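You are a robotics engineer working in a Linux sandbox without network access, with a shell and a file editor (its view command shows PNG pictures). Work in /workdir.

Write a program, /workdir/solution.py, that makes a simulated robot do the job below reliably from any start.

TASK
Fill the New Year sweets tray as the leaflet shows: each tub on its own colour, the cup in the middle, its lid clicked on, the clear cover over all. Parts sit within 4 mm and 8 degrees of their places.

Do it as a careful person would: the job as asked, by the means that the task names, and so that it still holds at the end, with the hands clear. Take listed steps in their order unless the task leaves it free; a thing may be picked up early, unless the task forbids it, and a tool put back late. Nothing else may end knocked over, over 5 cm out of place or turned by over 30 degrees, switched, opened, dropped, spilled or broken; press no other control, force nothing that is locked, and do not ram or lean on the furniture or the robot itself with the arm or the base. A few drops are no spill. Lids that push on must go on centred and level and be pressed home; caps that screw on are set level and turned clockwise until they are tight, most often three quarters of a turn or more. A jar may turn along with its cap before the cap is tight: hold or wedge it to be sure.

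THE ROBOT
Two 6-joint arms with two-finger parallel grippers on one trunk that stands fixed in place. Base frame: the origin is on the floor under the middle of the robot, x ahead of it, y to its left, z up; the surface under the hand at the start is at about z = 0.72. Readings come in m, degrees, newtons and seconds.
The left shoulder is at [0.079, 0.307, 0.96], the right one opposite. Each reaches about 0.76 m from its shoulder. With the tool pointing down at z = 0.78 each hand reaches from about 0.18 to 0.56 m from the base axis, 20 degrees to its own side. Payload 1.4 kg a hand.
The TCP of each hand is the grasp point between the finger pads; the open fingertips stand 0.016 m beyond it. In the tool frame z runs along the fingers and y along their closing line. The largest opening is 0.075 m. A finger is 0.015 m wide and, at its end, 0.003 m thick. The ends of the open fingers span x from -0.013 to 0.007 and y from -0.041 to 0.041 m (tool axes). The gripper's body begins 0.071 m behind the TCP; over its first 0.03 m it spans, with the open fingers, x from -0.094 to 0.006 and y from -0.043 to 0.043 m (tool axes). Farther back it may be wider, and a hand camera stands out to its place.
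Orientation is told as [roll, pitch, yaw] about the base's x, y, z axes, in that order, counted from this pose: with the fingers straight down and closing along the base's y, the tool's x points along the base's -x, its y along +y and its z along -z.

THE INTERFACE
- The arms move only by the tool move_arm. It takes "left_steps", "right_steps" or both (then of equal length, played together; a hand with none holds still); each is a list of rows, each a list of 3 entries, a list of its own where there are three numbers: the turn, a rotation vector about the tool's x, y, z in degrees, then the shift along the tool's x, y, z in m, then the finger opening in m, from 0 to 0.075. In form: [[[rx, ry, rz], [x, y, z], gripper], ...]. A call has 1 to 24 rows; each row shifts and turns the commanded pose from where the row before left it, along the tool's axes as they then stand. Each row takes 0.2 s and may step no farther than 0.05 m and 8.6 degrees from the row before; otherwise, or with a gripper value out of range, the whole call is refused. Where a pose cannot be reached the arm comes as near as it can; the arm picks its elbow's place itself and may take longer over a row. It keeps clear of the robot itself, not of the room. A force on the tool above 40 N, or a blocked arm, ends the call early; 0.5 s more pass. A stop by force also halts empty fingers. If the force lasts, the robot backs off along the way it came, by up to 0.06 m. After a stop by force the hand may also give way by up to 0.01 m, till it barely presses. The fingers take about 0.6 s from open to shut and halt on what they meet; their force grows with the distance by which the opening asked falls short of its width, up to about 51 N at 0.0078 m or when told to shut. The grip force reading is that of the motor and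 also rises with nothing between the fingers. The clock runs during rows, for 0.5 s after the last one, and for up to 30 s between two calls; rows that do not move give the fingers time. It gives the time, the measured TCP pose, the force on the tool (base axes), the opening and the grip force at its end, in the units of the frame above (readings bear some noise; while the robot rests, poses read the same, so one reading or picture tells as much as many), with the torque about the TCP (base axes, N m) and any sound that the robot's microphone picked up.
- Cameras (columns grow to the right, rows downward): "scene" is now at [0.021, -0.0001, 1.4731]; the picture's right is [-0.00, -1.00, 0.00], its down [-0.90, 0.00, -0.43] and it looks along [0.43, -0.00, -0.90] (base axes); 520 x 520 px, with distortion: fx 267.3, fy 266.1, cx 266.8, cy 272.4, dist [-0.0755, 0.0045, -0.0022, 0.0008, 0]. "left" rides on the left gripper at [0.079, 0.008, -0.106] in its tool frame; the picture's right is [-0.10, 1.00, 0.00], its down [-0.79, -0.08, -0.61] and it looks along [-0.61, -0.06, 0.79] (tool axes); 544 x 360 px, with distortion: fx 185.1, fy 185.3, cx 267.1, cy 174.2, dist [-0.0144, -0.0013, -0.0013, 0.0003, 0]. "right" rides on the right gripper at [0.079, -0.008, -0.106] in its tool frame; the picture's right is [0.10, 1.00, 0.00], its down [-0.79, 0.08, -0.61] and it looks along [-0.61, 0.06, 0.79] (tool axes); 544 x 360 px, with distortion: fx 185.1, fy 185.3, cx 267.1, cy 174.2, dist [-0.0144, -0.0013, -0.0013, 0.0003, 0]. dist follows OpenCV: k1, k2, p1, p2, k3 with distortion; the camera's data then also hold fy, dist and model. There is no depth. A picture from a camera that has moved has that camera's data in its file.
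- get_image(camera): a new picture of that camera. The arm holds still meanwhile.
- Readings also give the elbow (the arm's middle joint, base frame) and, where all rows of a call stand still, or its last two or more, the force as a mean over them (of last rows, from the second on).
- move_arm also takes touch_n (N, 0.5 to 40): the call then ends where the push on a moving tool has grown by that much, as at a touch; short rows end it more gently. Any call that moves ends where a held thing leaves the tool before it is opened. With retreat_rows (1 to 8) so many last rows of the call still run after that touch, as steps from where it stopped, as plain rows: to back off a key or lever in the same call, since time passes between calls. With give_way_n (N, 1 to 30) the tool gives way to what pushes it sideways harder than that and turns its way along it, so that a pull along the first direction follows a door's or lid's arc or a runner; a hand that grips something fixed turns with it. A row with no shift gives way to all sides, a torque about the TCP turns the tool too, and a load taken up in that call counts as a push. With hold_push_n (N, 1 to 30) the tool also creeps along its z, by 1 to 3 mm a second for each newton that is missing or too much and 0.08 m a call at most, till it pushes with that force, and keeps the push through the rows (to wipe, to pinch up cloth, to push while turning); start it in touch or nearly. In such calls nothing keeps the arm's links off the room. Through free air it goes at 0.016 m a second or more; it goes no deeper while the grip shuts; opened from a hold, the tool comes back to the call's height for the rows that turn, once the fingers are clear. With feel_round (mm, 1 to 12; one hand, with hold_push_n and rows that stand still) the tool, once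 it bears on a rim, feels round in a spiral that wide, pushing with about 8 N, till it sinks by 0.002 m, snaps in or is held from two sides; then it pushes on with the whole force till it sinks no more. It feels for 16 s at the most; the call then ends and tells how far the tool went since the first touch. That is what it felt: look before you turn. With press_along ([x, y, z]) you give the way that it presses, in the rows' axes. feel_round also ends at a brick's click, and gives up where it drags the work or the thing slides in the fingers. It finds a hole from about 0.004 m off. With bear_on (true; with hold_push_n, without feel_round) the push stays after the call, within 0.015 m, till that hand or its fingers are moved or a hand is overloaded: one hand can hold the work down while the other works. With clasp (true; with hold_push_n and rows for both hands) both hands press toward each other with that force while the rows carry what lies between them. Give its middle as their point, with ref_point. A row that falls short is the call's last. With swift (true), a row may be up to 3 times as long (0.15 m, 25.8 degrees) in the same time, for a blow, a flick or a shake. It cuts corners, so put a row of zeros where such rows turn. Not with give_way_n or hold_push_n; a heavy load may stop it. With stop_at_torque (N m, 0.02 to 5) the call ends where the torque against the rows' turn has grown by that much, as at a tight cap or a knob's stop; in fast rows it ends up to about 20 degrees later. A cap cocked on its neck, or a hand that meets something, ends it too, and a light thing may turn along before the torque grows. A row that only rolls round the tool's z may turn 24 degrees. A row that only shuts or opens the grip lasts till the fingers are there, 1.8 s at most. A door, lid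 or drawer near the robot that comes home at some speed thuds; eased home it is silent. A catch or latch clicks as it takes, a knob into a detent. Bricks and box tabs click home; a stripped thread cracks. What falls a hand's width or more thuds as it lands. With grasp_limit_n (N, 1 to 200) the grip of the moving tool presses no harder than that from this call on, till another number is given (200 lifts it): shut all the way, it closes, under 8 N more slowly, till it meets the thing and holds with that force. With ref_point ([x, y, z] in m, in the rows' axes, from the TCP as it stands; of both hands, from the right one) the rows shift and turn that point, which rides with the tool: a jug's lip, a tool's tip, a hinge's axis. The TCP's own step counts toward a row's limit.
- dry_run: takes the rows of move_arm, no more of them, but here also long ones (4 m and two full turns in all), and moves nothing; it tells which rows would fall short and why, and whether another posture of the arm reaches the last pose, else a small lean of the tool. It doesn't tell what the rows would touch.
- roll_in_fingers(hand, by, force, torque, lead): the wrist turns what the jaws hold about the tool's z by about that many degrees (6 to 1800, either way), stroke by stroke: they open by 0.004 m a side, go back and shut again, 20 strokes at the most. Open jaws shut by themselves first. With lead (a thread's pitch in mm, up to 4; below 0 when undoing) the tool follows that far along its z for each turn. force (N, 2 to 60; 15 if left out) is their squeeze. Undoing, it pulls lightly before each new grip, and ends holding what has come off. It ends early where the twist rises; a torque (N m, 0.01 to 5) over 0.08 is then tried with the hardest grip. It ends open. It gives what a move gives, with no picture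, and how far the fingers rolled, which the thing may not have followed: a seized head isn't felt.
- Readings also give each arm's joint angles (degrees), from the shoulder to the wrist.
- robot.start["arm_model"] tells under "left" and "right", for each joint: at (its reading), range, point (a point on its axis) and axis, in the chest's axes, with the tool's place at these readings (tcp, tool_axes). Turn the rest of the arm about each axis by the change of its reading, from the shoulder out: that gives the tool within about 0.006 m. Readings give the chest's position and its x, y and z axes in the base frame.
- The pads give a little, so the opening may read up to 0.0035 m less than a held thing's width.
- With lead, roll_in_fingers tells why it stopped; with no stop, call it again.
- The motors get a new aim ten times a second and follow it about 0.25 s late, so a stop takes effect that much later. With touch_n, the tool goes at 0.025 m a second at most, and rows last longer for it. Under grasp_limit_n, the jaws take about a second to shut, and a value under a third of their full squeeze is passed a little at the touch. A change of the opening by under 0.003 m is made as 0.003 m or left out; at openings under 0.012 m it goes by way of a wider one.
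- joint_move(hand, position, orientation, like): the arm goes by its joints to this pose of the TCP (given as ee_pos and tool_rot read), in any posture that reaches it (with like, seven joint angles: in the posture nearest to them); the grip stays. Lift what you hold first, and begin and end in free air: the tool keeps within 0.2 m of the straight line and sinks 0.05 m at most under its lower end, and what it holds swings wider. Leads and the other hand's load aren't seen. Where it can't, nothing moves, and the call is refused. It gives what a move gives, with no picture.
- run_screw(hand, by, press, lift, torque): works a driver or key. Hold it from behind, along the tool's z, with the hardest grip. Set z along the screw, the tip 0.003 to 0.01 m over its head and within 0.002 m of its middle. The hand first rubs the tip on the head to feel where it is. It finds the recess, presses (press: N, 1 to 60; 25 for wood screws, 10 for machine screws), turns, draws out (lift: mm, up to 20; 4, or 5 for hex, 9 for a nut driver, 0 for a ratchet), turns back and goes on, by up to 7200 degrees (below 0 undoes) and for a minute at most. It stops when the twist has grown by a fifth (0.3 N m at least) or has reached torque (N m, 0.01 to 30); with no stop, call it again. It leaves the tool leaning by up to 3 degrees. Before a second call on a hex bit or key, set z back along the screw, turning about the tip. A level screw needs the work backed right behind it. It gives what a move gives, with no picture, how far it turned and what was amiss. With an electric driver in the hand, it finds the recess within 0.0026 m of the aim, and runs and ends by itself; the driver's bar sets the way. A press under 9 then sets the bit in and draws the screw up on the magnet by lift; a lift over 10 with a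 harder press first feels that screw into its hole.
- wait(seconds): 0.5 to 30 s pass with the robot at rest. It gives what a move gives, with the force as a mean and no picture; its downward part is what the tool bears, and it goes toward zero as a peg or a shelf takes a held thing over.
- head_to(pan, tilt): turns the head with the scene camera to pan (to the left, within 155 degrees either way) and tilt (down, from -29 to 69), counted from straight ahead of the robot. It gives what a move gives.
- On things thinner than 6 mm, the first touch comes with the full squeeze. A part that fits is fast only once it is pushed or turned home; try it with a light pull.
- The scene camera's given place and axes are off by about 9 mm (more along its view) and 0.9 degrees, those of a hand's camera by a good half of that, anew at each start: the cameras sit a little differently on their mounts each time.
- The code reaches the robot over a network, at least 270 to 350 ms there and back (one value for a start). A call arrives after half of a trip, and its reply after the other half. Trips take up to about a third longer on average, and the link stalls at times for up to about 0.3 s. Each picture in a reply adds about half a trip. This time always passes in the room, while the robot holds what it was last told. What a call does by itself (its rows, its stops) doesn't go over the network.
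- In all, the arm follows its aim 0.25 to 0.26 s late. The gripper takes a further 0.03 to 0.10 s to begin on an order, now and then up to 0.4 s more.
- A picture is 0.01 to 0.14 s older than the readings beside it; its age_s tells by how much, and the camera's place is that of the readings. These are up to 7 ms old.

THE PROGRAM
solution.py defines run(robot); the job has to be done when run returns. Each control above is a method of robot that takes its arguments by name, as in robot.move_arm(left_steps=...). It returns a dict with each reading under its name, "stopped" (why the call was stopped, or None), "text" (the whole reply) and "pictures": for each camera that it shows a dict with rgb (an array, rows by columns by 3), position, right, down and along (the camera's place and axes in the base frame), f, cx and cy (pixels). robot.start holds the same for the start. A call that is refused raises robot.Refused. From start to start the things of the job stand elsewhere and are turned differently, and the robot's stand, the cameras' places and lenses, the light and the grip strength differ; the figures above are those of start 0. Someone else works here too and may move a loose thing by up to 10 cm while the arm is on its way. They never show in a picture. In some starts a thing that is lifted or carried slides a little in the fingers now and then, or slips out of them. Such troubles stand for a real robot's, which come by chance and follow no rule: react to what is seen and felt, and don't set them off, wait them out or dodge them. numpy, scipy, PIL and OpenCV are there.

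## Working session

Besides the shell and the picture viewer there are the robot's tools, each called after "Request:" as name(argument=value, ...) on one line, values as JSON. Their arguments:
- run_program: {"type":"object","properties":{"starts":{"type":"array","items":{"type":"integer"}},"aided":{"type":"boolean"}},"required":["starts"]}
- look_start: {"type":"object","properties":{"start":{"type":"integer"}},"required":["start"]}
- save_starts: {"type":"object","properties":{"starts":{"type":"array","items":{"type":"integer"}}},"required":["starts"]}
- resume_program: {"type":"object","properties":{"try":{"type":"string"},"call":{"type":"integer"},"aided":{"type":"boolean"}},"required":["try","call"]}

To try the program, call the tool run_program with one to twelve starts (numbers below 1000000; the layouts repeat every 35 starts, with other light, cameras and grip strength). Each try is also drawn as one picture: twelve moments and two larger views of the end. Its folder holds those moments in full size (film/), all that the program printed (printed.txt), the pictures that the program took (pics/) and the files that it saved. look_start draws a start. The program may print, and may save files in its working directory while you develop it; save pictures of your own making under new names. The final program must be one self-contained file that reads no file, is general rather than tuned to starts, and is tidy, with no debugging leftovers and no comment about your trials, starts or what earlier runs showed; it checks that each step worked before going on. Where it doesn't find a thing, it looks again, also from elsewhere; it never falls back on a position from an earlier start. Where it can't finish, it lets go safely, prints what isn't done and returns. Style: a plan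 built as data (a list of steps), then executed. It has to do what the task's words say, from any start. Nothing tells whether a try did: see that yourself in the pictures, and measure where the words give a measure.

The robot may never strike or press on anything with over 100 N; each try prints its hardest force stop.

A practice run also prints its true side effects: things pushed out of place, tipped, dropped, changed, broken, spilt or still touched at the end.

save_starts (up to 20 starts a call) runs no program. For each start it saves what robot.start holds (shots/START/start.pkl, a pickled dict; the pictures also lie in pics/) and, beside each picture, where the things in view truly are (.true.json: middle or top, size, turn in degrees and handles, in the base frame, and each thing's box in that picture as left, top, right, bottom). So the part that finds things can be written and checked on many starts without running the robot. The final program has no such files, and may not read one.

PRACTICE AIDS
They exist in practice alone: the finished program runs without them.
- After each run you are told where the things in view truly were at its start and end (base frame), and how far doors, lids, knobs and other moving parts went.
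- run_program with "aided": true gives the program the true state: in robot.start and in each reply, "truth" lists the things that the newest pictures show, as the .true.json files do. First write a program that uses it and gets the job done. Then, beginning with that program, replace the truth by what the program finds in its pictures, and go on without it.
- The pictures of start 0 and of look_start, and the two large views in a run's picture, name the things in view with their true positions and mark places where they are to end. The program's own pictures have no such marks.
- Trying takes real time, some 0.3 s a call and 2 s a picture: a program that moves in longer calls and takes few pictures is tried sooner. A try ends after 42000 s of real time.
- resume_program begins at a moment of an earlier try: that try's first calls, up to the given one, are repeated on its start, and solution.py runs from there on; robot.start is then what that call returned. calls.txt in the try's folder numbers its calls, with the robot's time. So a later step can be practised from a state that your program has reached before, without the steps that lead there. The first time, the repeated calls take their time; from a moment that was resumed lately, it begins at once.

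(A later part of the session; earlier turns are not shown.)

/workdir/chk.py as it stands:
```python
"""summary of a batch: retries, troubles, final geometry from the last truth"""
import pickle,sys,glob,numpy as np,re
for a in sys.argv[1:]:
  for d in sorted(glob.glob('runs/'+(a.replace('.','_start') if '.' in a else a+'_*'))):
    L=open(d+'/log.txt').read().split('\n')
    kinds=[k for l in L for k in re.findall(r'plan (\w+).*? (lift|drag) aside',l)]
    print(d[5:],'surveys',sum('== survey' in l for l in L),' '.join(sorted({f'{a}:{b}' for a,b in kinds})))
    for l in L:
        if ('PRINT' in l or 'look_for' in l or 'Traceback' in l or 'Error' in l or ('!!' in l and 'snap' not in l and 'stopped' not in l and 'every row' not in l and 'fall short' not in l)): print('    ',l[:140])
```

Request:
run_program(starts=[1024,1025,1026,1027,1028,1029,1030,1031,1032,1033,1034,1035])

```text
start 1024: the program ran to its end; ended at 949 s after 626 calls; force stops 0; side effects: none; picture: runs/037_start1024/film.png
truly, at the start (base frame, m): lacquer sweets tray middle [0.51, -0.07, 0.729], turned -90.0 degrees; candied kumquat tub middle [0.334, -0.385, 0.737], turned 56.0 degrees; coconut ribbon tub middle [0.485, -0.243, 0.737], turned -6.0 degrees; pumpkin seed tub middle [0.321, -0.161, 0.737], turned -177.0 degrees; candied ginger tub middle [0.612, -0.372, 0.737], turned -172.0 degrees; candied tamarind tub middle [0.619, -0.237, 0.737], turned -9.0 degrees; lotus seed tub middle [0.453, -0.374, 0.737], turned 180.0 degrees; melon seed cup middle [0.365, 0.026, 0.743], turned -76.0 degrees; clear tray cover middle [0.501, 0.172, 0.759], turned -90.0 degrees; gold cup lid middle [0.595, 0.048, 0.725], turned 180.0 degrees; mailer leaflet middle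 [0.566, 0.505, 0.853], turned 90.0 degrees; blue phin cup middle [0.49, -0.48, 0.75], turned -90.0 degrees; small coffee glass middle [0.437, -0.56, 0.759], turned -90.0 degrees; small coffee glass middle [0.525, -0.565, 0.759], turned -90.0 degrees; brass clamp frame middle [0.233, 0.72, 0.732], turned -90.0 degrees; gold phin lid middle [0.595, -0.48, 0.737], turned -90.0 degrees
truly, at the end (base frame, m): lacquer sweets tray middle [0.51, -0.07, 0.729], turned -90.0 degrees; candied kumquat tub middle [0.511, -0.13, 0.744], turned -89.0 degrees; coconut ribbon tub middle [0.561, -0.1, 0.744], turned -30.0 degrees; pumpkin seed tub middle [0.561, -0.04, 0.744], turned 30.0 degrees; candied ginger tub middle [0.511, -0.01, 0.744], turned 90.0 degrees; candied tamarind tub middle [0.457, -0.04, 0.744], turned 151.0 degrees; lotus seed tub middle [0.457, -0.1, 0.744], turned -150.0 degrees; melon seed cup middle [0.511, -0.071, 0.75], turned -2.0 degrees; clear tray cover middle [0.511, -0.071, 0.766], turned 172.0 degrees; gold cup lid middle [0.511, -0.071, 0.773], turned 116.0 degrees; brass clamp frame middle [0.233, 0.72, 0.732], turned -90.0 degrees; frame rest middle [0.233, 0.72, 0.725], turned -90.0 degrees; small coffee glass middle [0.437, -0.56, 0.759], turned -90.0 degrees; blue phin cup middle [0.49, -0.48, 0.75], turned -90.0 degrees; small coffee glass middle [0.525, -0.565, 0.759], turned -90.0 degrees; mailer leaflet middle [0.566, 0.505, 0.853], turned 90.0 degrees

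start 1025: the program ran to its end; ended at 983 s after 630 calls; force stops 0; side effects: none; picture: runs/037_start1025/film.png
truly, at the start (base frame, m): lacquer sweets tray middle [0.503, 0.097, 0.729], turned -91.0 degrees; candied kumquat tub middle [0.3, -0.253, 0.737], turned -141.0 degrees; coconut ribbon tub middle [0.464, -0.098, 0.737], turned -170.0 degrees; pumpkin seed tub middle [0.273, -0.066, 0.737], turned -110.0 degrees; candied ginger tub middle [0.619, -0.204, 0.737], turned 170.0 degrees; candied tamarind tub middle [0.574, -0.093, 0.737], turned 17.0 degrees; lotus seed tub middle [0.414, -0.224, 0.737], turned 175.0 degrees; melon seed cup middle [0.303, 0.052, 0.743], turned -138.0 degrees; clear tray cover middle [0.51, 0.32, 0.759], turned -90.0 degrees; gold cup lid middle [0.342, 0.278, 0.725], turned 5.0 degrees; small coffee glass middle [0.437, -0.41, 0.759], turned -90.0 degrees; small coffee glass middle [0.525, -0.415, 0.759], turned -90.0 degrees; blue phin cup middle [0.49, -0.33, 0.75], turned -90.0 degrees; coffee serving board middle [0.465, -0.62, 0.729], turned -90.0 degrees; red phin cup middle [0.585, -0.515, 0.75], turned -90.0 degrees; small coffee glass middle [0.613, -0.42, 0.759], turned -90.0 degrees
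truly, at the end (base frame, m): lacquer sweets tray middle [0.503, 0.097, 0.729], turned -91.0 degrees; candied kumquat tub middle [0.502, 0.038, 0.744], turned -90.0 degrees; coconut ribbon tub middle [0.554, 0.067, 0.744], turned -31.0 degrees; pumpkin seed tub middle [0.556, 0.127, 0.744], turned 29.0 degrees; candied ginger tub middle [0.504, 0.157, 0.744], turned 90.0 degrees; candied tamarind tub middle [0.451, 0.128, 0.744], turned 149.0 degrees; lotus seed tub middle [0.45, 0.068, 0.744], turned -151.0 degrees; melon seed cup middle [0.502, 0.097, 0.75], turned 87.0 degrees; clear tray cover middle [0.502, 0.096, 0.766], turned 105.0 degrees; gold cup lid middle [0.502, 0.097, 0.773], turned -139.0 degrees; small coffee glass middle [0.437, -0.41, 0.759], turned -90.0 degrees; coffee serving board middle [0.465, -0.62, 0.729], turned -90.0 degrees; blue phin cup middle [0.49, -0.33, 0.75], turned -90.0 degrees; small coffee glass middle [0.525, -0.415, 0.759], turned -90.0 degrees
place green tub: stopped in row 1 (right hand): the held thing left the tool; the commanded pose is now the measured one

start 1026: the program ran to its end; ended at 812 s after 540 calls; force stops 0; side effects: none; picture: runs/037_start1026/film.png
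truly, at the start (base frame, m): lacquer sweets tray middle [0.46, 0.03, 0.729], turned -90.0 degrees; candied kumquat tub middle [0.299, -0.212, 0.737], turned 22.0 degrees; coconut ribbon tub middle [0.237, -0.026, 0.737], turned -174.0 degrees; pumpkin seed tub middle [0.559, -0.13, 0.737], turned -6.0 degrees; candied ginger tub middle [0.562, -0.221, 0.737], turned -94.0 degrees; candied tamarind tub middle [0.395, -0.266, 0.737], turned -170.0 degrees; lotus seed tub middle [0.473, -0.252, 0.737], turned -177.0 degrees; melon seed cup middle [0.231, 0.087, 0.743], turned -148.0 degrees; clear tray cover middle [0.46, 0.27, 0.759], turned -90.0 degrees; gold cup lid middle [0.545, 0.148, 0.725], turned 180.0 degrees; small coffee glass middle [0.387, -0.46, 0.759], turned -90.0 degrees; blue phin cup middle [0.44, -0.38, 0.75], turned -90.0 degrees; small coffee glass middle [0.475, -0.465, 0.759], turned -90.0 degrees; coffee serving board middle [0.415, -0.67, 0.729], turned -90.0 degrees; lantern leaflet middle [0.686, 0.17, 0.853], turned 90.0 degrees; red phin cup middle [0.535, -0.565, 0.75], turned -90.0 degrees
truly, at the end (base frame, m): lacquer sweets tray middle [0.46, 0.029, 0.729], turned -90.0 degrees; candied kumquat tub middle [0.459, -0.03, 0.744], turned -90.0 degrees; coconut ribbon tub middle [0.511, 0.0, 0.744], turned -30.0 degrees; pumpkin seed tub middle [0.512, 0.06, 0.744], turned 30.0 degrees; candied ginger tub middle [0.461, 0.09, 0.744], turned 89.0 degrees; candied tamarind tub middle [0.408, 0.06, 0.744], turned 149.0 degrees; lotus seed tub middle [0.407, 0.0, 0.744], turned -150.0 degrees; melon seed cup middle [0.459, 0.03, 0.75], turned 31.0 degrees; clear tray cover middle [0.459, 0.028, 0.766], turned 87.0 degrees; gold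 cup lid middle [0.459, 0.03, 0.773], turned 150.0 degrees; small coffee glass middle [0.387, -0.46, 0.759], turned -90.0 degrees; blue phin cup middle [0.44, -0.38, 0.75], turned -90.0 degrees; small coffee glass middle [0.475, -0.465, 0.759], turned -90.0 degrees; coffee serving board middle [0.415, -0.67, 0.729], turned -90.0 degrees; mailer leaflet middle [0.517, 0.605, 0.853], turned 90.0 degrees; red phin cup middle [0.535, -0.565, 0.75], turned -90.0 degrees

start 1027: the program ran to its end; ended at 968 s after 644 calls; force stops 0; side effects: none; picture: runs/037_start1027/film.png
truly, at the start (base frame, m): lacquer sweets tray middle [0.46, 0.13, 0.729], turned -90.0 degrees; candied kumquat tub middle [0.219, -0.167, 0.737], turned -128.0 degrees; coconut ribbon tub middle [0.282, 0.019, 0.737], turned 108.0 degrees; pumpkin seed tub middle [0.262, 0.13, 0.737], turned 40.0 degrees; candied ginger tub middle [0.538, -0.155, 0.737], turned 151.0 degrees; candied tamarind tub middle [0.534, -0.036, 0.737], turned 10.0 degrees; lotus seed tub middle [0.426, -0.084, 0.737], turned 60.0 degrees; melon seed cup middle [0.311, 0.227, 0.743], turned -93.0 degrees; clear tray cover middle [0.447, 0.381, 0.759], turned -91.0 degrees; gold cup lid middle [0.545, 0.248, 0.725], turned 180.0 degrees; blue phin cup middle [0.44, -0.28, 0.75], turned -90.0 degrees; small coffee glass middle [0.387, -0.36, 0.759], turned -90.0 degrees; gold phin lid middle [0.545, -0.28, 0.737], turned -90.0 degrees; small coffee glass middle [0.475, -0.365, 0.759], turned -90.0 degrees; lantern leaflet middle [0.686, 0.27, 0.853], turned 90.0 degrees
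truly, at the end (base frame, m): lacquer sweets tray middle [0.46, 0.13, 0.729], turned -90.0 degrees; candied kumquat tub middle [0.461, 0.07, 0.744], turned -90.0 degrees; coconut ribbon tub middle [0.513, 0.1, 0.744], turned -30.0 degrees; pumpkin seed tub middle [0.511, 0.159, 0.744], turned 30.0 degrees; candied ginger tub middle [0.461, 0.19, 0.744], turned 90.0 degrees; candied tamarind tub middle [0.408, 0.16, 0.744], turned 150.0 degrees; lotus seed tub middle [0.408, 0.1, 0.744], turned -151.0 degrees; melon seed cup middle [0.459, 0.129, 0.75], turned -173.0 degrees; clear tray cover middle [0.46, 0.129, 0.766], turned 98.0 degrees; gold cup lid middle [0.459, 0.129, 0.773], turned 85.0 degrees; small coffee glass middle [0.387, -0.36, 0.759], turned -90.0 degrees; coffee serving board middle [0.415, -0.57, 0.729], turned -90.0 degrees; small coffee glass middle [0.475, -0.365, 0.759], turned -90.0 degrees; blue phin cup middle [0.44, -0.28, 0.75], turned -90.0 degrees; red phin cup middle [0.535, -0.465, 0.75], turned -90.0 degrees; small coffee glass middle [0.563, -0.37, 0.759], turned -90.0 degrees
place green tub: stopped in row 1 (left hand): the held thing left the tool; the commanded pose is now the measured one
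place orange tub: stopped in row 1 (right hand): the held thing left the tool; the commanded pose is now the measured one

start 1028: the program ran to its end; ended at 1002 s after 675 calls; force stops 0; side effects: none; picture: runs/037_start1028/film.png
truly, at the start (base frame, m): lacquer sweets tray middle [0.56, -0.07, 0.729], turned -90.0 degrees; candied kumquat tub middle [0.357, -0.166, 0.737], turned -48.0 degrees; coconut ribbon tub middle [0.488, -0.26, 0.737], turned 172.0 degrees; pumpkin seed tub middle [0.573, -0.249, 0.737], turned 7.0 degrees; candied ginger tub middle [0.661, -0.327, 0.737], turned -164.0 degrees; candied tamarind tub middle [0.358, -0.279, 0.737], turned -82.0 degrees; lotus seed tub middle [0.5, -0.38, 0.737], turned 177.0 degrees; melon seed cup middle [0.395, -0.04, 0.743], turned -117.0 degrees; clear tray cover middle [0.565, 0.177, 0.759], turned -88.0 degrees; gold cup lid middle [0.383, 0.057, 0.725], turned -65.0 degrees; mailer leaflet middle [0.617, 0.505, 0.853], turned 90.0 degrees; brass clamp frame middle [0.283, 0.72, 0.732], turned -90.0 degrees; frame rest middle [0.283, 0.72, 0.725], turned -90.0 degrees; blue phin cup middle [0.54, -0.48, 0.75], turned -90.0 degrees; small coffee glass middle [0.487, -0.56, 0.759], turned -90.0 degrees
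truly, at the end (base frame, m): lacquer sweets tray middle [0.562, -0.071, 0.729], turned -90.0 degrees; candied kumquat tub middle [0.563, -0.131, 0.744], turned -90.0 degrees; coconut ribbon tub middle [0.613, -0.099, 0.744], turned -30.0 degrees; pumpkin seed tub middle [0.612, -0.04, 0.744], turned 30.0 degrees; candied ginger tub middle [0.561, -0.01, 0.744], turned 90.0 degrees; candied tamarind tub middle [0.509, -0.041, 0.744], turned 150.0 degrees; lotus seed tub middle [0.51, -0.102, 0.744], turned -149.0 degrees; melon seed cup middle [0.56, -0.071, 0.75], turned -26.0 degrees; clear tray cover middle [0.562, -0.072, 0.766], turned -177.0 degrees; gold cup lid middle [0.56, -0.071, 0.773], turned 9.0 degrees; brass clamp frame middle [0.283, 0.72, 0.732], turned -90.0 degrees; frame rest middle [0.283, 0.72, 0.725], turned -90.0 degrees; small coffee glass middle [0.487, -0.56, 0.759], turned -90.0 degrees; blue phin cup middle [0.54, -0.48, 0.75], turned -90.0 degrees
place yellow tub: the yellow tub does not go down into its place

start 1029: the program ran to its end; ended at 845 s after 568 calls; force stops 0; side effects: none; picture: runs/037_start1029/film.png
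truly, at the start (base frame, m): lacquer sweets tray middle [0.46, -0.02, 0.729], turned -90.0 degrees; candied kumquat tub middle [0.32, -0.326, 0.737], turned -167.0 degrees; coconut ribbon tub middle [0.245, -0.166, 0.737], turned -72.0 degrees; pumpkin seed tub middle [0.406, -0.213, 0.737], turned -52.0 degrees; candied ginger tub middle [0.427, -0.315, 0.737], turned -76.0 degrees; candied tamarind tub middle [0.524, -0.213, 0.737], turned -153.0 degrees; lotus seed tub middle [0.28, -0.053, 0.737], turned -151.0 degrees; melon seed cup middle [0.334, 0.119, 0.743], turned -86.0 degrees; clear tray cover middle [0.46, 0.22, 0.759], turned -90.0 degrees; gold cup lid middle [0.545, 0.098, 0.725], turned 180.0 degrees; blue phin cup middle [0.44, -0.43, 0.75], turned -90.0 degrees; small coffee glass middle [0.387, -0.51, 0.759], turned -90.0 degrees; gold phin lid middle [0.545, -0.43, 0.737], turned -90.0 degrees; small coffee glass middle [0.475, -0.515, 0.759], turned -90.0 degrees; lantern leaflet middle [0.686, 0.12, 0.853], turned 90.0 degrees; sweets tray leaflet middle [0.716, -0.3, 0.853], turned -90.0 degrees
truly, at the end (base frame, m): lacquer sweets tray middle [0.46, -0.021, 0.729], turned -90.0 degrees; candied kumquat tub middle [0.46, -0.081, 0.744], turned -90.0 degrees; coconut ribbon tub middle [0.512, -0.051, 0.744], turned -30.0 degrees; pumpkin seed tub middle [0.512, 0.009, 0.744], turned 30.0 degrees; candied ginger tub middle [0.461, 0.04, 0.744], turned 90.0 degrees; candied tamarind tub middle [0.408, 0.009, 0.744], turned 150.0 degrees; lotus seed tub middle [0.408, -0.05, 0.744], turned -150.0 degrees; melon seed cup middle [0.462, -0.021, 0.75], turned -113.0 degrees; clear tray cover middle [0.46, -0.02, 0.766], turned 147.0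 degrees; gold cup lid middle [0.462, -0.021, 0.773], turned -152.0 degrees; small coffee glass middle [0.387, -0.51, 0.759], turned -90.0 degrees; blue phin cup middle [0.44, -0.43, 0.75], turned -90.0 degrees; small coffee glass middle [0.475, -0.515, 0.759], turned -90.0 degrees; brass clamp frame middle [0.183, 0.77, 0.732], turned -90.0 degrees; mailer leaflet middle [0.517, 0.555, 0.853], turned 90.0 degrees; coffee serving board middle [0.415, -0.72, 0.729], turned -90.0 degrees

start 1030: the program ran to its end; ended at 910 s after 555 calls; force stops 0; side effects: none; picture: runs/037_start1030/film.png
truly, at the start (base frame, m): lacquer sweets tray middle [0.46, 0.13, 0.729], turned -90.0 degrees; candied kumquat tub middle [0.291, -0.161, 0.737], turned -23.0 degrees; coconut ribbon tub middle [0.389, -0.078, 0.737], turned -173.0 degrees; pumpkin seed tub middle [0.484, -0.045, 0.737], turned 0.0 degrees; candied ginger tub middle [0.247, 0.009, 0.737], turned -160.0 degrees; candied tamarind tub middle [0.567, -0.064, 0.737], turned 1.0 degrees; lotus seed tub middle [0.515, -0.169, 0.737], turned -19.0 degrees; melon seed cup middle [0.273, 0.248, 0.743], turned -71.0 degrees; clear tray cover middle [0.437, 0.374, 0.759], turned -89.0 degrees; gold cup lid middle [0.288, 0.13, 0.725], turned 129.0 degrees; small coffee glass middle [0.387, -0.36, 0.759], turned -90.0 degrees; small coffee glass middle [0.475, -0.365, 0.759], turned -90.0 degrees; coffee serving board middle [0.415, -0.57, 0.729], turned -90.0 degrees; blue phin cup middle [0.44, -0.28, 0.75], turned -90.0 degrees; red phin cup middle [0.535, -0.465, 0.75], turned -90.0 degrees; small coffee glass middle [0.563, -0.37, 0.759], turned -90.0 degrees
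truly, at the end (base frame, m): lacquer sweets tray middle [0.46, 0.13, 0.729], turned -90.0 degrees; candied kumquat tub middle [0.461, 0.07, 0.744], turned -89.0 degrees; coconut ribbon tub middle [0.512, 0.101, 0.744], turned -31.0 degrees; pumpkin seed tub middle [0.512, 0.16, 0.744], turned 30.0 degrees; candied ginger tub middle [0.462, 0.19, 0.744], turned 90.0 degrees; candied tamarind tub middle [0.409, 0.161, 0.744], turned 150.0 degrees; lotus seed tub middle [0.408, 0.1, 0.744], turned -150.0 degrees; melon seed cup middle [0.46, 0.129, 0.75], turned -168.0 degrees; clear tray cover middle [0.461, 0.128, 0.766], turned 105.0 degrees; gold cup lid middle [0.46, 0.129, 0.773], turned -21.0 degrees; small coffee glass middle [0.387, -0.36, 0.759], turned -90.0 degrees; coffee serving board middle [0.415, -0.57, 0.729], turned -90.0 degrees; small coffee glass middle [0.475, -0.365, 0.759], turned -90.0 degrees; blue phin cup middle [0.44, -0.28, 0.75], turned -90.0 degrees; red phin cup middle [0.535, -0.465, 0.75], turned -90.0 degrees; mailer leaflet middle [0.517, 0.705, 0.853], turned 90.0 degrees

start 1031: the program ran to its end; ended at 1151 s after 727 calls; force stops 0; side effects: none; picture: runs/037_start1031/film.png
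truly, at the start (base frame, m): lacquer sweets tray middle [0.564, 0.118, 0.729], turned -89.0 degrees; candied kumquat tub middle [0.417, -0.155, 0.737], turned 4.0 degrees; coconut ribbon tub middle [0.499, -0.079, 0.737], turned 177.0 degrees; pumpkin seed tub middle [0.586, -0.103, 0.737], turned 0.0 degrees; candied ginger tub middle [0.667, -0.155, 0.737], turned -177.0 degrees; candied tamarind tub middle [0.661, -0.046, 0.737], turned 6.0 degrees; lotus seed tub middle [0.388, 0.023, 0.737], turned 56.0 degrees; melon seed cup middle [0.401, 0.251, 0.743], turned 69.0 degrees; clear tray cover middle [0.56, 0.37, 0.759], turned -90.0 degrees; gold cup lid middle [0.645, 0.248, 0.725], turned 180.0 degrees; small coffee glass middle [0.487, -0.36, 0.759], turned -90.0 degrees; coffee serving board middle [0.515, -0.57, 0.729], turned -90.0 degrees; small coffee glass middle [0.575, -0.365, 0.759], turned -90.0 degrees; blue phin cup middle [0.54, -0.28, 0.75], turned -90.0 degrees; red phin cup middle [0.635, -0.465, 0.75], turned -90.0 degrees; small coffee glass middle [0.663, -0.37, 0.759], turned -90.0 degrees
truly, at the end (base frame, m): lacquer sweets tray middle [0.565, 0.118, 0.729], turned -89.0 degrees; candied kumquat tub middle [0.566, 0.057, 0.744], turned -89.0 degrees; coconut ribbon tub middle [0.616, 0.089, 0.744], turned -29.0 degrees; pumpkin seed tub middle [0.617, 0.148, 0.744], turned 31.0 degrees; candied ginger tub middle [0.564, 0.177, 0.744], turned 92.0 degrees; candied tamarind tub middle [0.512, 0.148, 0.744], turned 150.0 degrees; lotus seed tub middle [0.513, 0.088, 0.744], turned -149.0 degrees; melon seed cup middle [0.565, 0.117, 0.75], turned 42.0 degrees; clear tray cover middle [0.565, 0.117, 0.766], turned -175.0 degrees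; gold cup lid middle [0.565, 0.117, 0.773], turned -150.0 degrees; small coffee glass middle [0.487, -0.36, 0.759], turned -90.0 degrees; coffee serving board middle [0.515, -0.57, 0.729], turned -90.0 degrees; small coffee glass middle [0.575, -0.365, 0.759], turned -90.0 degrees; blue phin cup middle [0.54, -0.28, 0.75], turned -90.0 degrees
place cover: stopped in row 7 (left hand): the held thing left the tool; the commanded pose is now the measured one

start 1032: the program ran to its end; ended at 940 s after 598 calls; force stops 0; side effects: none; picture: runs/037_start1032/film.png
truly, at the start (base frame, m): lacquer sweets tray middle [0.46, 0.13, 0.729], turned -90.0 degrees; candied kumquat tub middle [0.312, -0.166, 0.737], turned 9.0 degrees; coconut ribbon tub middle [0.223, 0.042, 0.737], turned 108.0 degrees; pumpkin seed tub middle [0.362, -0.045, 0.737], turned 28.0 degrees; candied ginger tub middle [0.571, -0.167, 0.737], turned -179.0 degrees; candied tamarind tub middle [0.512, -0.032, 0.737], turned 2.0 degrees; lotus seed tub middle [0.477, -0.152, 0.737], turned 177.0 degrees; melon seed cup middle [0.309, 0.149, 0.743], turned -100.0 degrees; clear tray cover middle [0.47, 0.374, 0.759], turned -92.0 degrees; gold cup lid middle [0.545, 0.248, 0.725], turned 180.0 degrees; small coffee glass middle [0.387, -0.36, 0.759], turned -90.0 degrees; coffee serving board middle [0.415, -0.57, 0.729], turned -90.0 degrees; small coffee glass middle [0.475, -0.365, 0.759], turned -90.0 degrees; red phin cup middle [0.535, -0.465, 0.75], turned -90.0 degrees; blue phin cup middle [0.44, -0.28, 0.75], turned -90.0 degrees; small coffee glass middle [0.563, -0.37, 0.759], turned -90.0 degrees
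truly, at the end (base frame, m): lacquer sweets tray middle [0.461, 0.13, 0.729], turned -90.0 degrees; candied kumquat tub middle [0.461, 0.069, 0.744], turned -90.0 degrees; coconut ribbon tub middle [0.513, 0.1, 0.744], turned -30.0 degrees; pumpkin seed tub middle [0.513, 0.16, 0.744], turned 30.0 degrees; candied ginger tub middle [0.461, 0.189, 0.744], turned 90.0 degrees; candied tamarind tub middle [0.408, 0.16, 0.744], turned 150.0 degrees; lotus seed tub middle [0.408, 0.1, 0.744], turned -149.0 degrees; melon seed cup middle [0.46, 0.13, 0.75], turned -128.0 degrees; clear tray cover middle [0.461, 0.128, 0.766], turned 103.0 degrees; gold cup lid middle [0.46, 0.13, 0.773], turned -143.0 degrees; small coffee glass middle [0.387, -0.36, 0.759], turned -90.0 degrees; coffee serving board middle [0.415, -0.57, 0.729], turned -90.0 degrees; small coffee glass middle [0.475, -0.365, 0.759], turned -90.0 degrees; blue phin cup middle [0.44, -0.28, 0.75], turned -90.0 degrees; red phin cup middle [0.535, -0.465, 0.75], turned -90.0 degrees; small coffee glass middle [0.563, -0.37, 0.759], turned -90.0 degrees
place yellow tub: stopped in row 1 (right hand): the held thing left the tool; the commanded pose is now the measured one
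place cover: stopped in row 1 (left hand): the held thing left the tool; the commanded pose is now the measured one

start 1033: the program ran to its end; ended at 961 s after 625 calls; force stops 0; side effects: none; picture: runs/037_start1033/film.png
truly, at the start (base frame, m): lacquer sweets tray middle [0.515, 0.044, 0.729], turned -93.0 degrees; candied kumquat tub middle [0.437, -0.28, 0.737], turned 1.0 degrees; coconut ribbon tub middle [0.263, -0.182, 0.737], turned -33.0 degrees; pumpkin seed tub middle [0.541, -0.149, 0.737], turned 62.0 degrees; candied ginger tub middle [0.6, -0.262, 0.737], turned 172.0 degrees; candied tamarind tub middle [0.403, -0.149, 0.737], turned 100.0 degrees; lotus seed tub middle [0.517, -0.255, 0.737], turned -179.0 degrees; melon seed cup middle [0.264, 0.135, 0.743], turned -97.0 degrees; clear tray cover middle [0.497, 0.273, 0.759], turned -93.0 degrees; gold cup lid middle [0.31, 0.013, 0.725], turned -37.0 degrees; small coffee glass middle [0.437, -0.46, 0.759], turned -90.0 degrees; blue phin cup middle [0.49, -0.38, 0.75], turned -90.0 degrees; small coffee glass middle [0.525, -0.465, 0.759], turned -90.0 degrees; mailer leaflet middle [0.567, 0.605, 0.853], turned 90.0 degrees; coffee serving board middle [0.465, -0.67, 0.729], turned -90.0 degrees; red phin cup middle [0.585, -0.565, 0.75], turned -90.0 degrees
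truly, at the end (base frame, m): lacquer sweets tray middle [0.516, 0.044, 0.729], turned -93.0 degrees; candied kumquat tub middle [0.513, -0.016, 0.744], turned -93.0 degrees; coconut ribbon tub middle [0.566, 0.012, 0.744], turned -33.0 degrees; pumpkin seed tub middle [0.569, 0.071, 0.744], turned 28.0 degrees; candied ginger tub middle [0.519, 0.105, 0.744], turned 87.0 degrees; candied tamarind tub middle [0.465, 0.077, 0.744], turned 147.0 degrees; lotus seed tub middle [0.462, 0.016, 0.744], turned -153.0 degrees; melon seed cup middle [0.515, 0.045, 0.75], turned 25.0 degrees; clear tray cover middle [0.516, 0.043, 0.766], turned 174.0 degrees; gold cup lid middle [0.515, 0.045, 0.773], turned -83.0 degrees; small coffee glass middle [0.437, -0.46, 0.759], turned -90.0 degrees; blue phin cup middle [0.49, -0.38, 0.75], turned -90.0 degrees; small coffee glass middle [0.525, -0.465, 0.759], turned -90.0 degrees; brass clamp frame middle [0.233, 0.82, 0.732], turned -90.0 degrees; coffee serving board middle [0.465, -0.67, 0.729], turned -90.0 degrees

start 1034: the program ran to its end; ended at 1011 s after 631 calls; force stops 0; side effects: none; picture: runs/037_start1034/film.png
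truly, at the start (base frame, m): lacquer sweets tray middle [0.46, 0.08, 0.729], turned -90.0 degrees; candied kumquat tub middle [0.331, -0.211, 0.737], turned -147.0 degrees; coconut ribbon tub middle [0.215, 0.094, 0.737], turned -163.0 degrees; pumpkin seed tub middle [0.468, -0.079, 0.737], turned -84.0 degrees; candied ginger tub middle [0.562, -0.204, 0.737], turned 178.0 degrees; candied tamarind tub middle [0.567, -0.092, 0.737], turned -6.0 degrees; lotus seed tub middle [0.44, -0.222, 0.737], turned -179.0 degrees; melon seed cup middle [0.304, 0.134, 0.743], turned 92.0 degrees; clear tray cover middle [0.46, 0.32, 0.759], turned -90.0 degrees; gold cup lid middle [0.545, 0.198, 0.725], turned 180.0 degrees; small coffee glass middle [0.387, -0.41, 0.759], turned -90.0 degrees; small coffee glass middle [0.475, -0.415, 0.759], turned -90.0 degrees; lantern leaflet middle [0.686, 0.22, 0.853], turned 90.0 degrees; blue phin cup middle [0.44, -0.33, 0.75], turned -90.0 degrees; coffee serving board middle [0.415, -0.62, 0.729], turned -90.0 degrees; red phin cup middle [0.535, -0.515, 0.75], turned -90.0 degrees
truly, at the end (base frame, m): lacquer sweets tray middle [0.46, 0.08, 0.729], turned -90.0 degrees; candied kumquat tub middle [0.461, 0.02, 0.744], turned -90.0 degrees; coconut ribbon tub middle [0.513, 0.05, 0.744], turned -30.0 degrees; pumpkin seed tub middle [0.513, 0.111, 0.744], turned 30.0 degrees; candied ginger tub middle [0.461, 0.14, 0.744], turned 90.0 degrees; candied tamarind tub middle [0.409, 0.111, 0.744], turned 150.0 degrees; lotus seed tub middle [0.408, 0.05, 0.744], turned -150.0 degrees; melon seed cup middle [0.461, 0.08, 0.75], turned -49.0 degrees; clear tray cover middle [0.46, 0.079, 0.766], turned 99.0 degrees; gold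 cup lid middle [0.461, 0.08, 0.773], turned -164.0 degrees; small coffee glass middle [0.387, -0.41, 0.759], turned -90.0 degrees; coffee serving board middle [0.415, -0.62, 0.729], turned -90.0 degrees; small coffee glass middle [0.475, -0.415, 0.759], turned -90.0 degrees; blue phin cup middle [0.44, -0.33, 0.75], turned -90.0 degrees; red phin cup middle [0.535, -0.515, 0.75], turned -90.0 degrees; mailer leaflet middle [0.516, 0.655, 0.853], turned 90.0 degrees
place cover: stopped in row 4 (left hand): the held thing left the tool; the commanded pose is now the measured one

start 1035: the program ran to its end; ended at 909 s after 620 calls; force stops 0; side effects: none; picture: runs/037_start1035/film.png
truly, at the start (base frame, m): lacquer sweets tray middle [0.52, 0.073, 0.729], turned -87.0 degrees; candied kumquat tub middle [0.347, -0.174, 0.737], turned 89.0 degrees; coconut ribbon tub middle [0.327, -0.048, 0.737], turned -143.0 degrees; pumpkin seed tub middle [0.519, -0.108, 0.737], turned 8.0 degrees; candied ginger tub middle [0.61, -0.206, 0.737], turned 163.0 degrees; candied tamarind tub middle [0.608, -0.092, 0.737], turned -2.0 degrees; lotus seed tub middle [0.499, -0.224, 0.737], turned 143.0 degrees; melon seed cup middle [0.354, 0.099, 0.743], turned -111.0 degrees; clear tray cover middle [0.509, 0.33, 0.759], turned -92.0 degrees; gold cup lid middle [0.595, 0.198, 0.725], turned 180.0 degrees; small coffee glass middle [0.437, -0.41, 0.759], turned -90.0 degrees; small coffee glass middle [0.525, -0.415, 0.759], turned -90.0 degrees; blue phin cup middle [0.49, -0.33, 0.75], turned -90.0 degrees; coffee serving board middle [0.465, -0.62, 0.729], turned -90.0 degrees; red phin cup middle [0.585, -0.515, 0.75], turned -90.0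 degrees; small coffee glass middle [0.613, -0.42, 0.759], turned -90.0 degrees
truly, at the end (base frame, m): lacquer sweets tray middle [0.521, 0.073, 0.729], turned -87.0 degrees; candied kumquat tub middle [0.524, 0.012, 0.744], turned -87.0 degrees; coconut ribbon tub middle [0.573, 0.045, 0.744], turned -27.0 degrees; pumpkin seed tub middle [0.572, 0.105, 0.744], turned 33.0 degrees; candied ginger tub middle [0.519, 0.133, 0.744], turned 92.0 degrees; candied tamarind tub middle [0.468, 0.101, 0.744], turned 152.0 degrees; lotus seed tub middle [0.47, 0.04, 0.744], turned -148.0 degrees; melon seed cup middle [0.52, 0.074, 0.75], turned 110.0 degrees; clear tray cover middle [0.522, 0.071, 0.766], turned -163.0 degrees; gold cup lid middle [0.52, 0.074, 0.773], turned -177.0 degrees; small coffee glass middle [0.437, -0.41, 0.759], turned -90.0 degrees; coffee serving board middle [0.465, -0.62, 0.729], turned -90.0 degrees; blue phin cup middle [0.49, -0.33, 0.75], turned -90.0 degrees; small coffee glass middle [0.525, -0.415, 0.759], turned -90.0 degrees
```

```bash
cd /workdir && cmp solution.py sol_final3.py && echo same && python -m py_compile solution.py && wc -l solution.py && python chk.py 037; grep -nE "open\(|truth|pickle|imwrite|\.save\(|np\.load|imread" solution.py | head
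```

```text
same
1675 solution.pyTraceback (most recent call last):
  File "/workdir/chk.py", line 5, in <module>
    L=open(d+'/log.txt').read().split('\n')
      ~~~~^^^^^^^^^^^^^^
FileNotFoundError: [Errno 2] No such file or directory: 'runs/037_start1024/log.txt'
```

```bash
cd /workdir && cat chk.py; ls runs | tail -30; ls -la runs/037_start1024 runs/037_start1035; tail -5 runs/037_start10*/printed.txt
```

```text
"""summary of a batch: retries, troubles, final geometry from the last truth"""
import pickle,sys,glob,numpy as np,re
for a in sys.argv[1:]:
  for d in sorted(glob.glob('runs/'+(a.replace('.','_start') if '.' in a else a+'_*'))):
    L=open(d+'/log.txt').read().split('\n')
    kinds=[k for l in L for k in re.findall(r'plan (\w+).*? (lift|drag) aside',l)]
    print(d[5:],'surveys',sum('== survey' in l for l in L),' '.join(sorted({f'{a}:{b}' for a,b in kinds})))
    for l in L:
        if ('PRINT' in l or 'look_for' in l or 'Traceback' in l or 'Error' in l or ('!!' in l and 'snap' not in l and 'stopped' not in l and 'every row' not in l and 'fall short' not in l)): print('    ',l[:140])
032_start21
032_start3
033_start21
033_start3
034_start15
034_start21
034_start3
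034_start31
035_start15
035_start21
035_start3
035_start56
036_start12
036_start17
036_start19
036_start30
036_start34
036_start7
037_start1024
037_start1025
037_start1026
037_start1027
037_start1028
037_start1029
037_start1030
037_start1031
037_start1032
037_start1033
037_start1034
037_start1035
runs/037_start1024:
total 1364
drwxr-xr-x   4 agent agent    4096 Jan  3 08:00 .
drwxr-xr-x 138 agent agent    4096 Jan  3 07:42 ..
-rw-r--r--   1 agent agent   12968 Jan  1  1970 calls.txt
drwxr-xr-x   2 agent agent    4096 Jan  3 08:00 film
-rw-r--r--   1 agent agent 1275389 Jan  1  1970 film.png
drwxr-xr-x   2 agent agent    4096 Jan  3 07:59 pics
-rw-r--r--   1 agent agent       0 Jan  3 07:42 printed.txt
-rw-r--r--   1 agent agent   81955 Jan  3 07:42 solution.py

runs/037_start1035:
total 1392
drwxr-xr-x   4 agent agent    4096 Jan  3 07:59 .
drwxr-xr-x 138 agent agent    4096 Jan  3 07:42 ..
-rw-r--r--   1 agent agent   12840 Jan  1  1970 calls.txt
drwxr-xr-x   2 agent agent    4096 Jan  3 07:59 film
-rw-r--r--   1 agent agent 1302945 Jan  1  1970 film.png
drwxr-xr-x   2 agent agent    4096 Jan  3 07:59 pics
-rw-r--r--   1 agent agent       0 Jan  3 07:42 printed.txt
-rw-r--r--   1 agent agent   81955 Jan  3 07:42 solution.pytail: option used in invalid context -- 5
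```

```bash
cd /workdir && sed -n 1,60p solution.py; echo ...; tail -110 solution.py
```

```text
"""Fill the New Year sweets tray: six tubs, the cup, its lid and the clear cover.

The head camera finds the things roughly. Each arm then calibrates itself on the tray and on its
own fingers, and its hand camera measures each thing before it is gripped, while it is held and
after it is set down. Poses are 4 x 4 matrices in the base frame; units are m, degrees and N.
"""
from collections import Counter, defaultdict
from contextlib import suppress
from dataclasses import dataclass, replace
from functools import cache, cached_property
from itertools import product

import cv2
import numpy as np
from scipy import ndimage
from scipy.optimize import least_squares, linear_sum_assignment
from scipy.spatial import ConvexHull
from scipy.spatial.transform import Rotation


class Trouble(Exception):
    """A step did not go as planned; the executor looks again and tries anew."""


# ---------------------------------------------------------------- poses

inverse, norm = np.linalg.inv, np.linalg.norm
UP = np.array([0.0, 0.0, 1.0])


def shift(x=0.0, y=0.0, z=0.0):
    """Pure translations; the arguments broadcast."""
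    xyz = np.stack(np.broadcast_arrays(x, y, z), -1)
    pose = np.tile(np.eye(4), xyz.shape[:-1] + (1, 1))
    pose[..., :3, 3] = xyz
    return pose


def turn(axis, degrees):
    """Pure rotations about x, y or z."""
    angle = np.radians(degrees)
    i, j = {"x": (1, 2), "y": (2, 0), "z": (0, 1)}[axis]
    pose = np.tile(np.eye(4), np.shape(angle) + (1, 1))
    pose[..., i, i] = pose[..., j, j] = np.cos(angle)
    pose[..., j, i], pose[..., i, j] = np.sin(angle), -np.sin(angle)
    return pose


def standing(x, y, z, yaw=0.0):
    return shift(x, y, z) @ turn("z", yaw)


def nudged(pose, change):
    """The pose shifted by change[:3] and turned about its origin by the rotation vector change[3:]."""
    new = pose.copy()
    new[:3, :3] = Rotation.from_rotvec(change[3:], degrees=True).as_matrix() @ pose[:3, :3]
    new[:3, 3] += change[:3]
    return new


...
            else:
                self.held = way_out(self.table, move, arm.pose)
                self.bring_aside()
        for arm in self.arms.values():
            if arm.opening > 0.01:
                arm.grip(arm.opening + 0.01)
            if arm.pose[2, 3] < TABLE + 0.1:
                arm.rise(HOVER)
            arm.grip(FULL_OPENING)

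    # the steps

    def calibrate(self, name):
        """Find the errors of both arms and all cameras from views of the empty tray."""
        table, arms, rough = self.table, list(self.arms.values()), self.table.poses[name]
        for arm in arms:
            arm.sightings = []
        for arm in arms:
            views = []
            for tool in calibration_poses(table, arm.hand):
                self.travel(arm, tool)
                views.append(view := arm.look())
                reach, step = (0.024, 0.004) if arm.sightings else (0.06, 0.006)
                pose = search(view, TRAY, table.poses[name], reach, step, (-5, 0, 5), (-2 * step, 0, 2 * step))
                pose, _ = fit(view, TRAY, pose, (0.01, 0.01, 0.01, 3, 3, 5), reaches=(8, 6, 4))
                pose, agreement = fit(view, TRAY, pose, (0.01, 0.01, 0.01, 3, 3, 5), reaches=(3, 2, 2))
                if agreement > 0.6:
                    arm.sightings.append((joint_angles(arm.hand, view.reading)[0], inverse(view.pose) @ pose))
                    table.poses[name], _ = solve_errors(arms, upright(rough, TABLE))
            if len(arm.sightings) < 4:
                raise Trouble(f"the {arm.hand} camera does not show the tray clearly")
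            arm.find_fingers(views)
            table.poses[name], worst = solve_errors(arms, upright(rough, TABLE))
            if worst > 15:
                raise Trouble("the tray has moved during the calibration")
            self.park(arm)
        view = self.overview()
        seen = search(view, TRAY, table.poses[name], 0.048, 0.004, (-2, 2))
        seen, agreement = fit(view, TRAY, seen, (0.01, 0.01, 0.012, 0.7, 0.7, 1.5))
        if agreement < 0.5:
            raise Trouble("the head does not show the tray clearly")
        self.head_error = self.head_error @ inverse(view.pose) @ table.poses[name] @ inverse(seen) @ view.pose
        self.is_calibrated = True

    def place(self, name):
        """Make the next move that brings the thing to its seat, and look whether it is there."""
        table = self.table
        if name not in table.poses or not table.is_on_mat(table.poses[name]) or table.is_under_platform(name):
            self.seek(name)
        if table.is_under_platform(name):
            return self.draw_out(name)
        move = None if name in table.seated else self.aim(name)
        if move is None:
            return
        self.bungled.append(move.pick)
        self.pick_up(move)
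        if move.kind == "seat":
            self.bring_to_seat()
        else:
            self.bring_aside()
        if not self.inspect(self.arms[move.hand].look(), move.name):
            raise Trouble(f"the {move.name} is not where it was set down")
        if move.kind == "seat" and name not in table.seated:
            raise Trouble(f"the {name} does not sit right")
        self.bungled.pop()

    def click(self, name):
        """Press the lid home with the shut fingertips."""
        arm, tool = press_pose(self.table, list(self.arms.values()))
        arm.grip(0)
        self.travel(arm, shift(z=0.03) @ tool)
        arm.sink(shift(z=0.002) @ tool)
        with suppress(Trouble):  # a stop by force only ends the press
            for _ in range(12):
                if not arm.has_heard_snap:
                    arm.follow([shift(z=arm.pose[2, 3] - tool[2, 3] - 0.006) @ tool])
        arm.settle(shift(z=HOVER) @ tool, passes=6)
        arm.grip(FULL_OPENING)
        if not arm.has_heard_snap:
            self.table.seated.remove(name)
            self.table.rejected.add(name)
            raise Trouble("the lid has not clicked on")


PLAN = [("calibrate", "tray"),
        *[("place", tub) for tub in TUBS],
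        ("place", "cup"),
        ("place", "lid"),
        ("click", "lid"),
        ("place", "cover")]
PATIENCE = 12


def run(robot):
    job, attempts, step = Job(robot), Counter(), PLAN[0]
    while step and attempts[step] < PATIENCE + 2:
        try:
            job.let_go()
            job.survey()
            step = next((step for step in PLAN if not job.is_done(*step)), None)
            if step and attempts[step] >= PATIENCE:
                break
            if step:
                getattr(job, step[0])(step[1])
        except (Trouble, robot.Refused, LookupError, ValueError) as trouble:
            print(f"{' '.join(step)}: {trouble}")
        attempts[step] += 1
    for step in PLAN:
        if not job.is_done(*step):
            print("not done:", *step)
```

```bash
cd /workdir && for d in runs/037_start10*; do cmp -s solution.py $d/solution.py && s=same || s=DIFFERENT; echo "== $d ($s) snaps: $(grep -ciE 'snap|click' $d/calls.txt) thuds: $(grep -ci thud $d/calls.txt)"; cat $d/printed.txt; done
```

```text
== runs/037_start1024 (same) snaps: 0 thuds: 0
== runs/037_start1025 (same) snaps: 0 thuds: 0
place green tub: stopped in row 1 (right hand): the held thing left the tool; the commanded pose is now the measured one
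== runs/037_start1026 (same) snaps: 0 thuds: 0
== runs/037_start1027 (same) snaps: 0 thuds: 0
place green tub: stopped in row 1 (left hand): the held thing left the tool; the commanded pose is now the measured one
place orange tub: stopped in row 1 (right hand): the held thing left the tool; the commanded pose is now the measured one
== runs/037_start1028 (same) snaps: 0 thuds: 0
place yellow tub: the yellow tub does not go down into its place
== runs/037_start1029 (same) snaps: 0 thuds: 0
== runs/037_start1030 (same) snaps: 0 thuds: 0
== runs/037_start1031 (same) snaps: 0 thuds: 0
place cover: stopped in row 7 (left hand): the held thing left the tool; the commanded pose is now the measured one
== runs/037_start1032 (same) snaps: 0 thuds: 0
place yellow tub: stopped in row 1 (right hand): the held thing left the tool; the commanded pose is now the measured one
place cover: stopped in row 1 (left hand): the held thing left the tool; the commanded pose is now the measured one
== runs/037_start1033 (same) snaps: 0 thuds: 0
== runs/037_start1034 (same) snaps: 0 thuds: 0
place cover: stopped in row 4 (left hand): the held thing left the tool; the commanded pose is now the measured one
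== runs/037_start1035 (same) snaps: 0 thuds: 0
```

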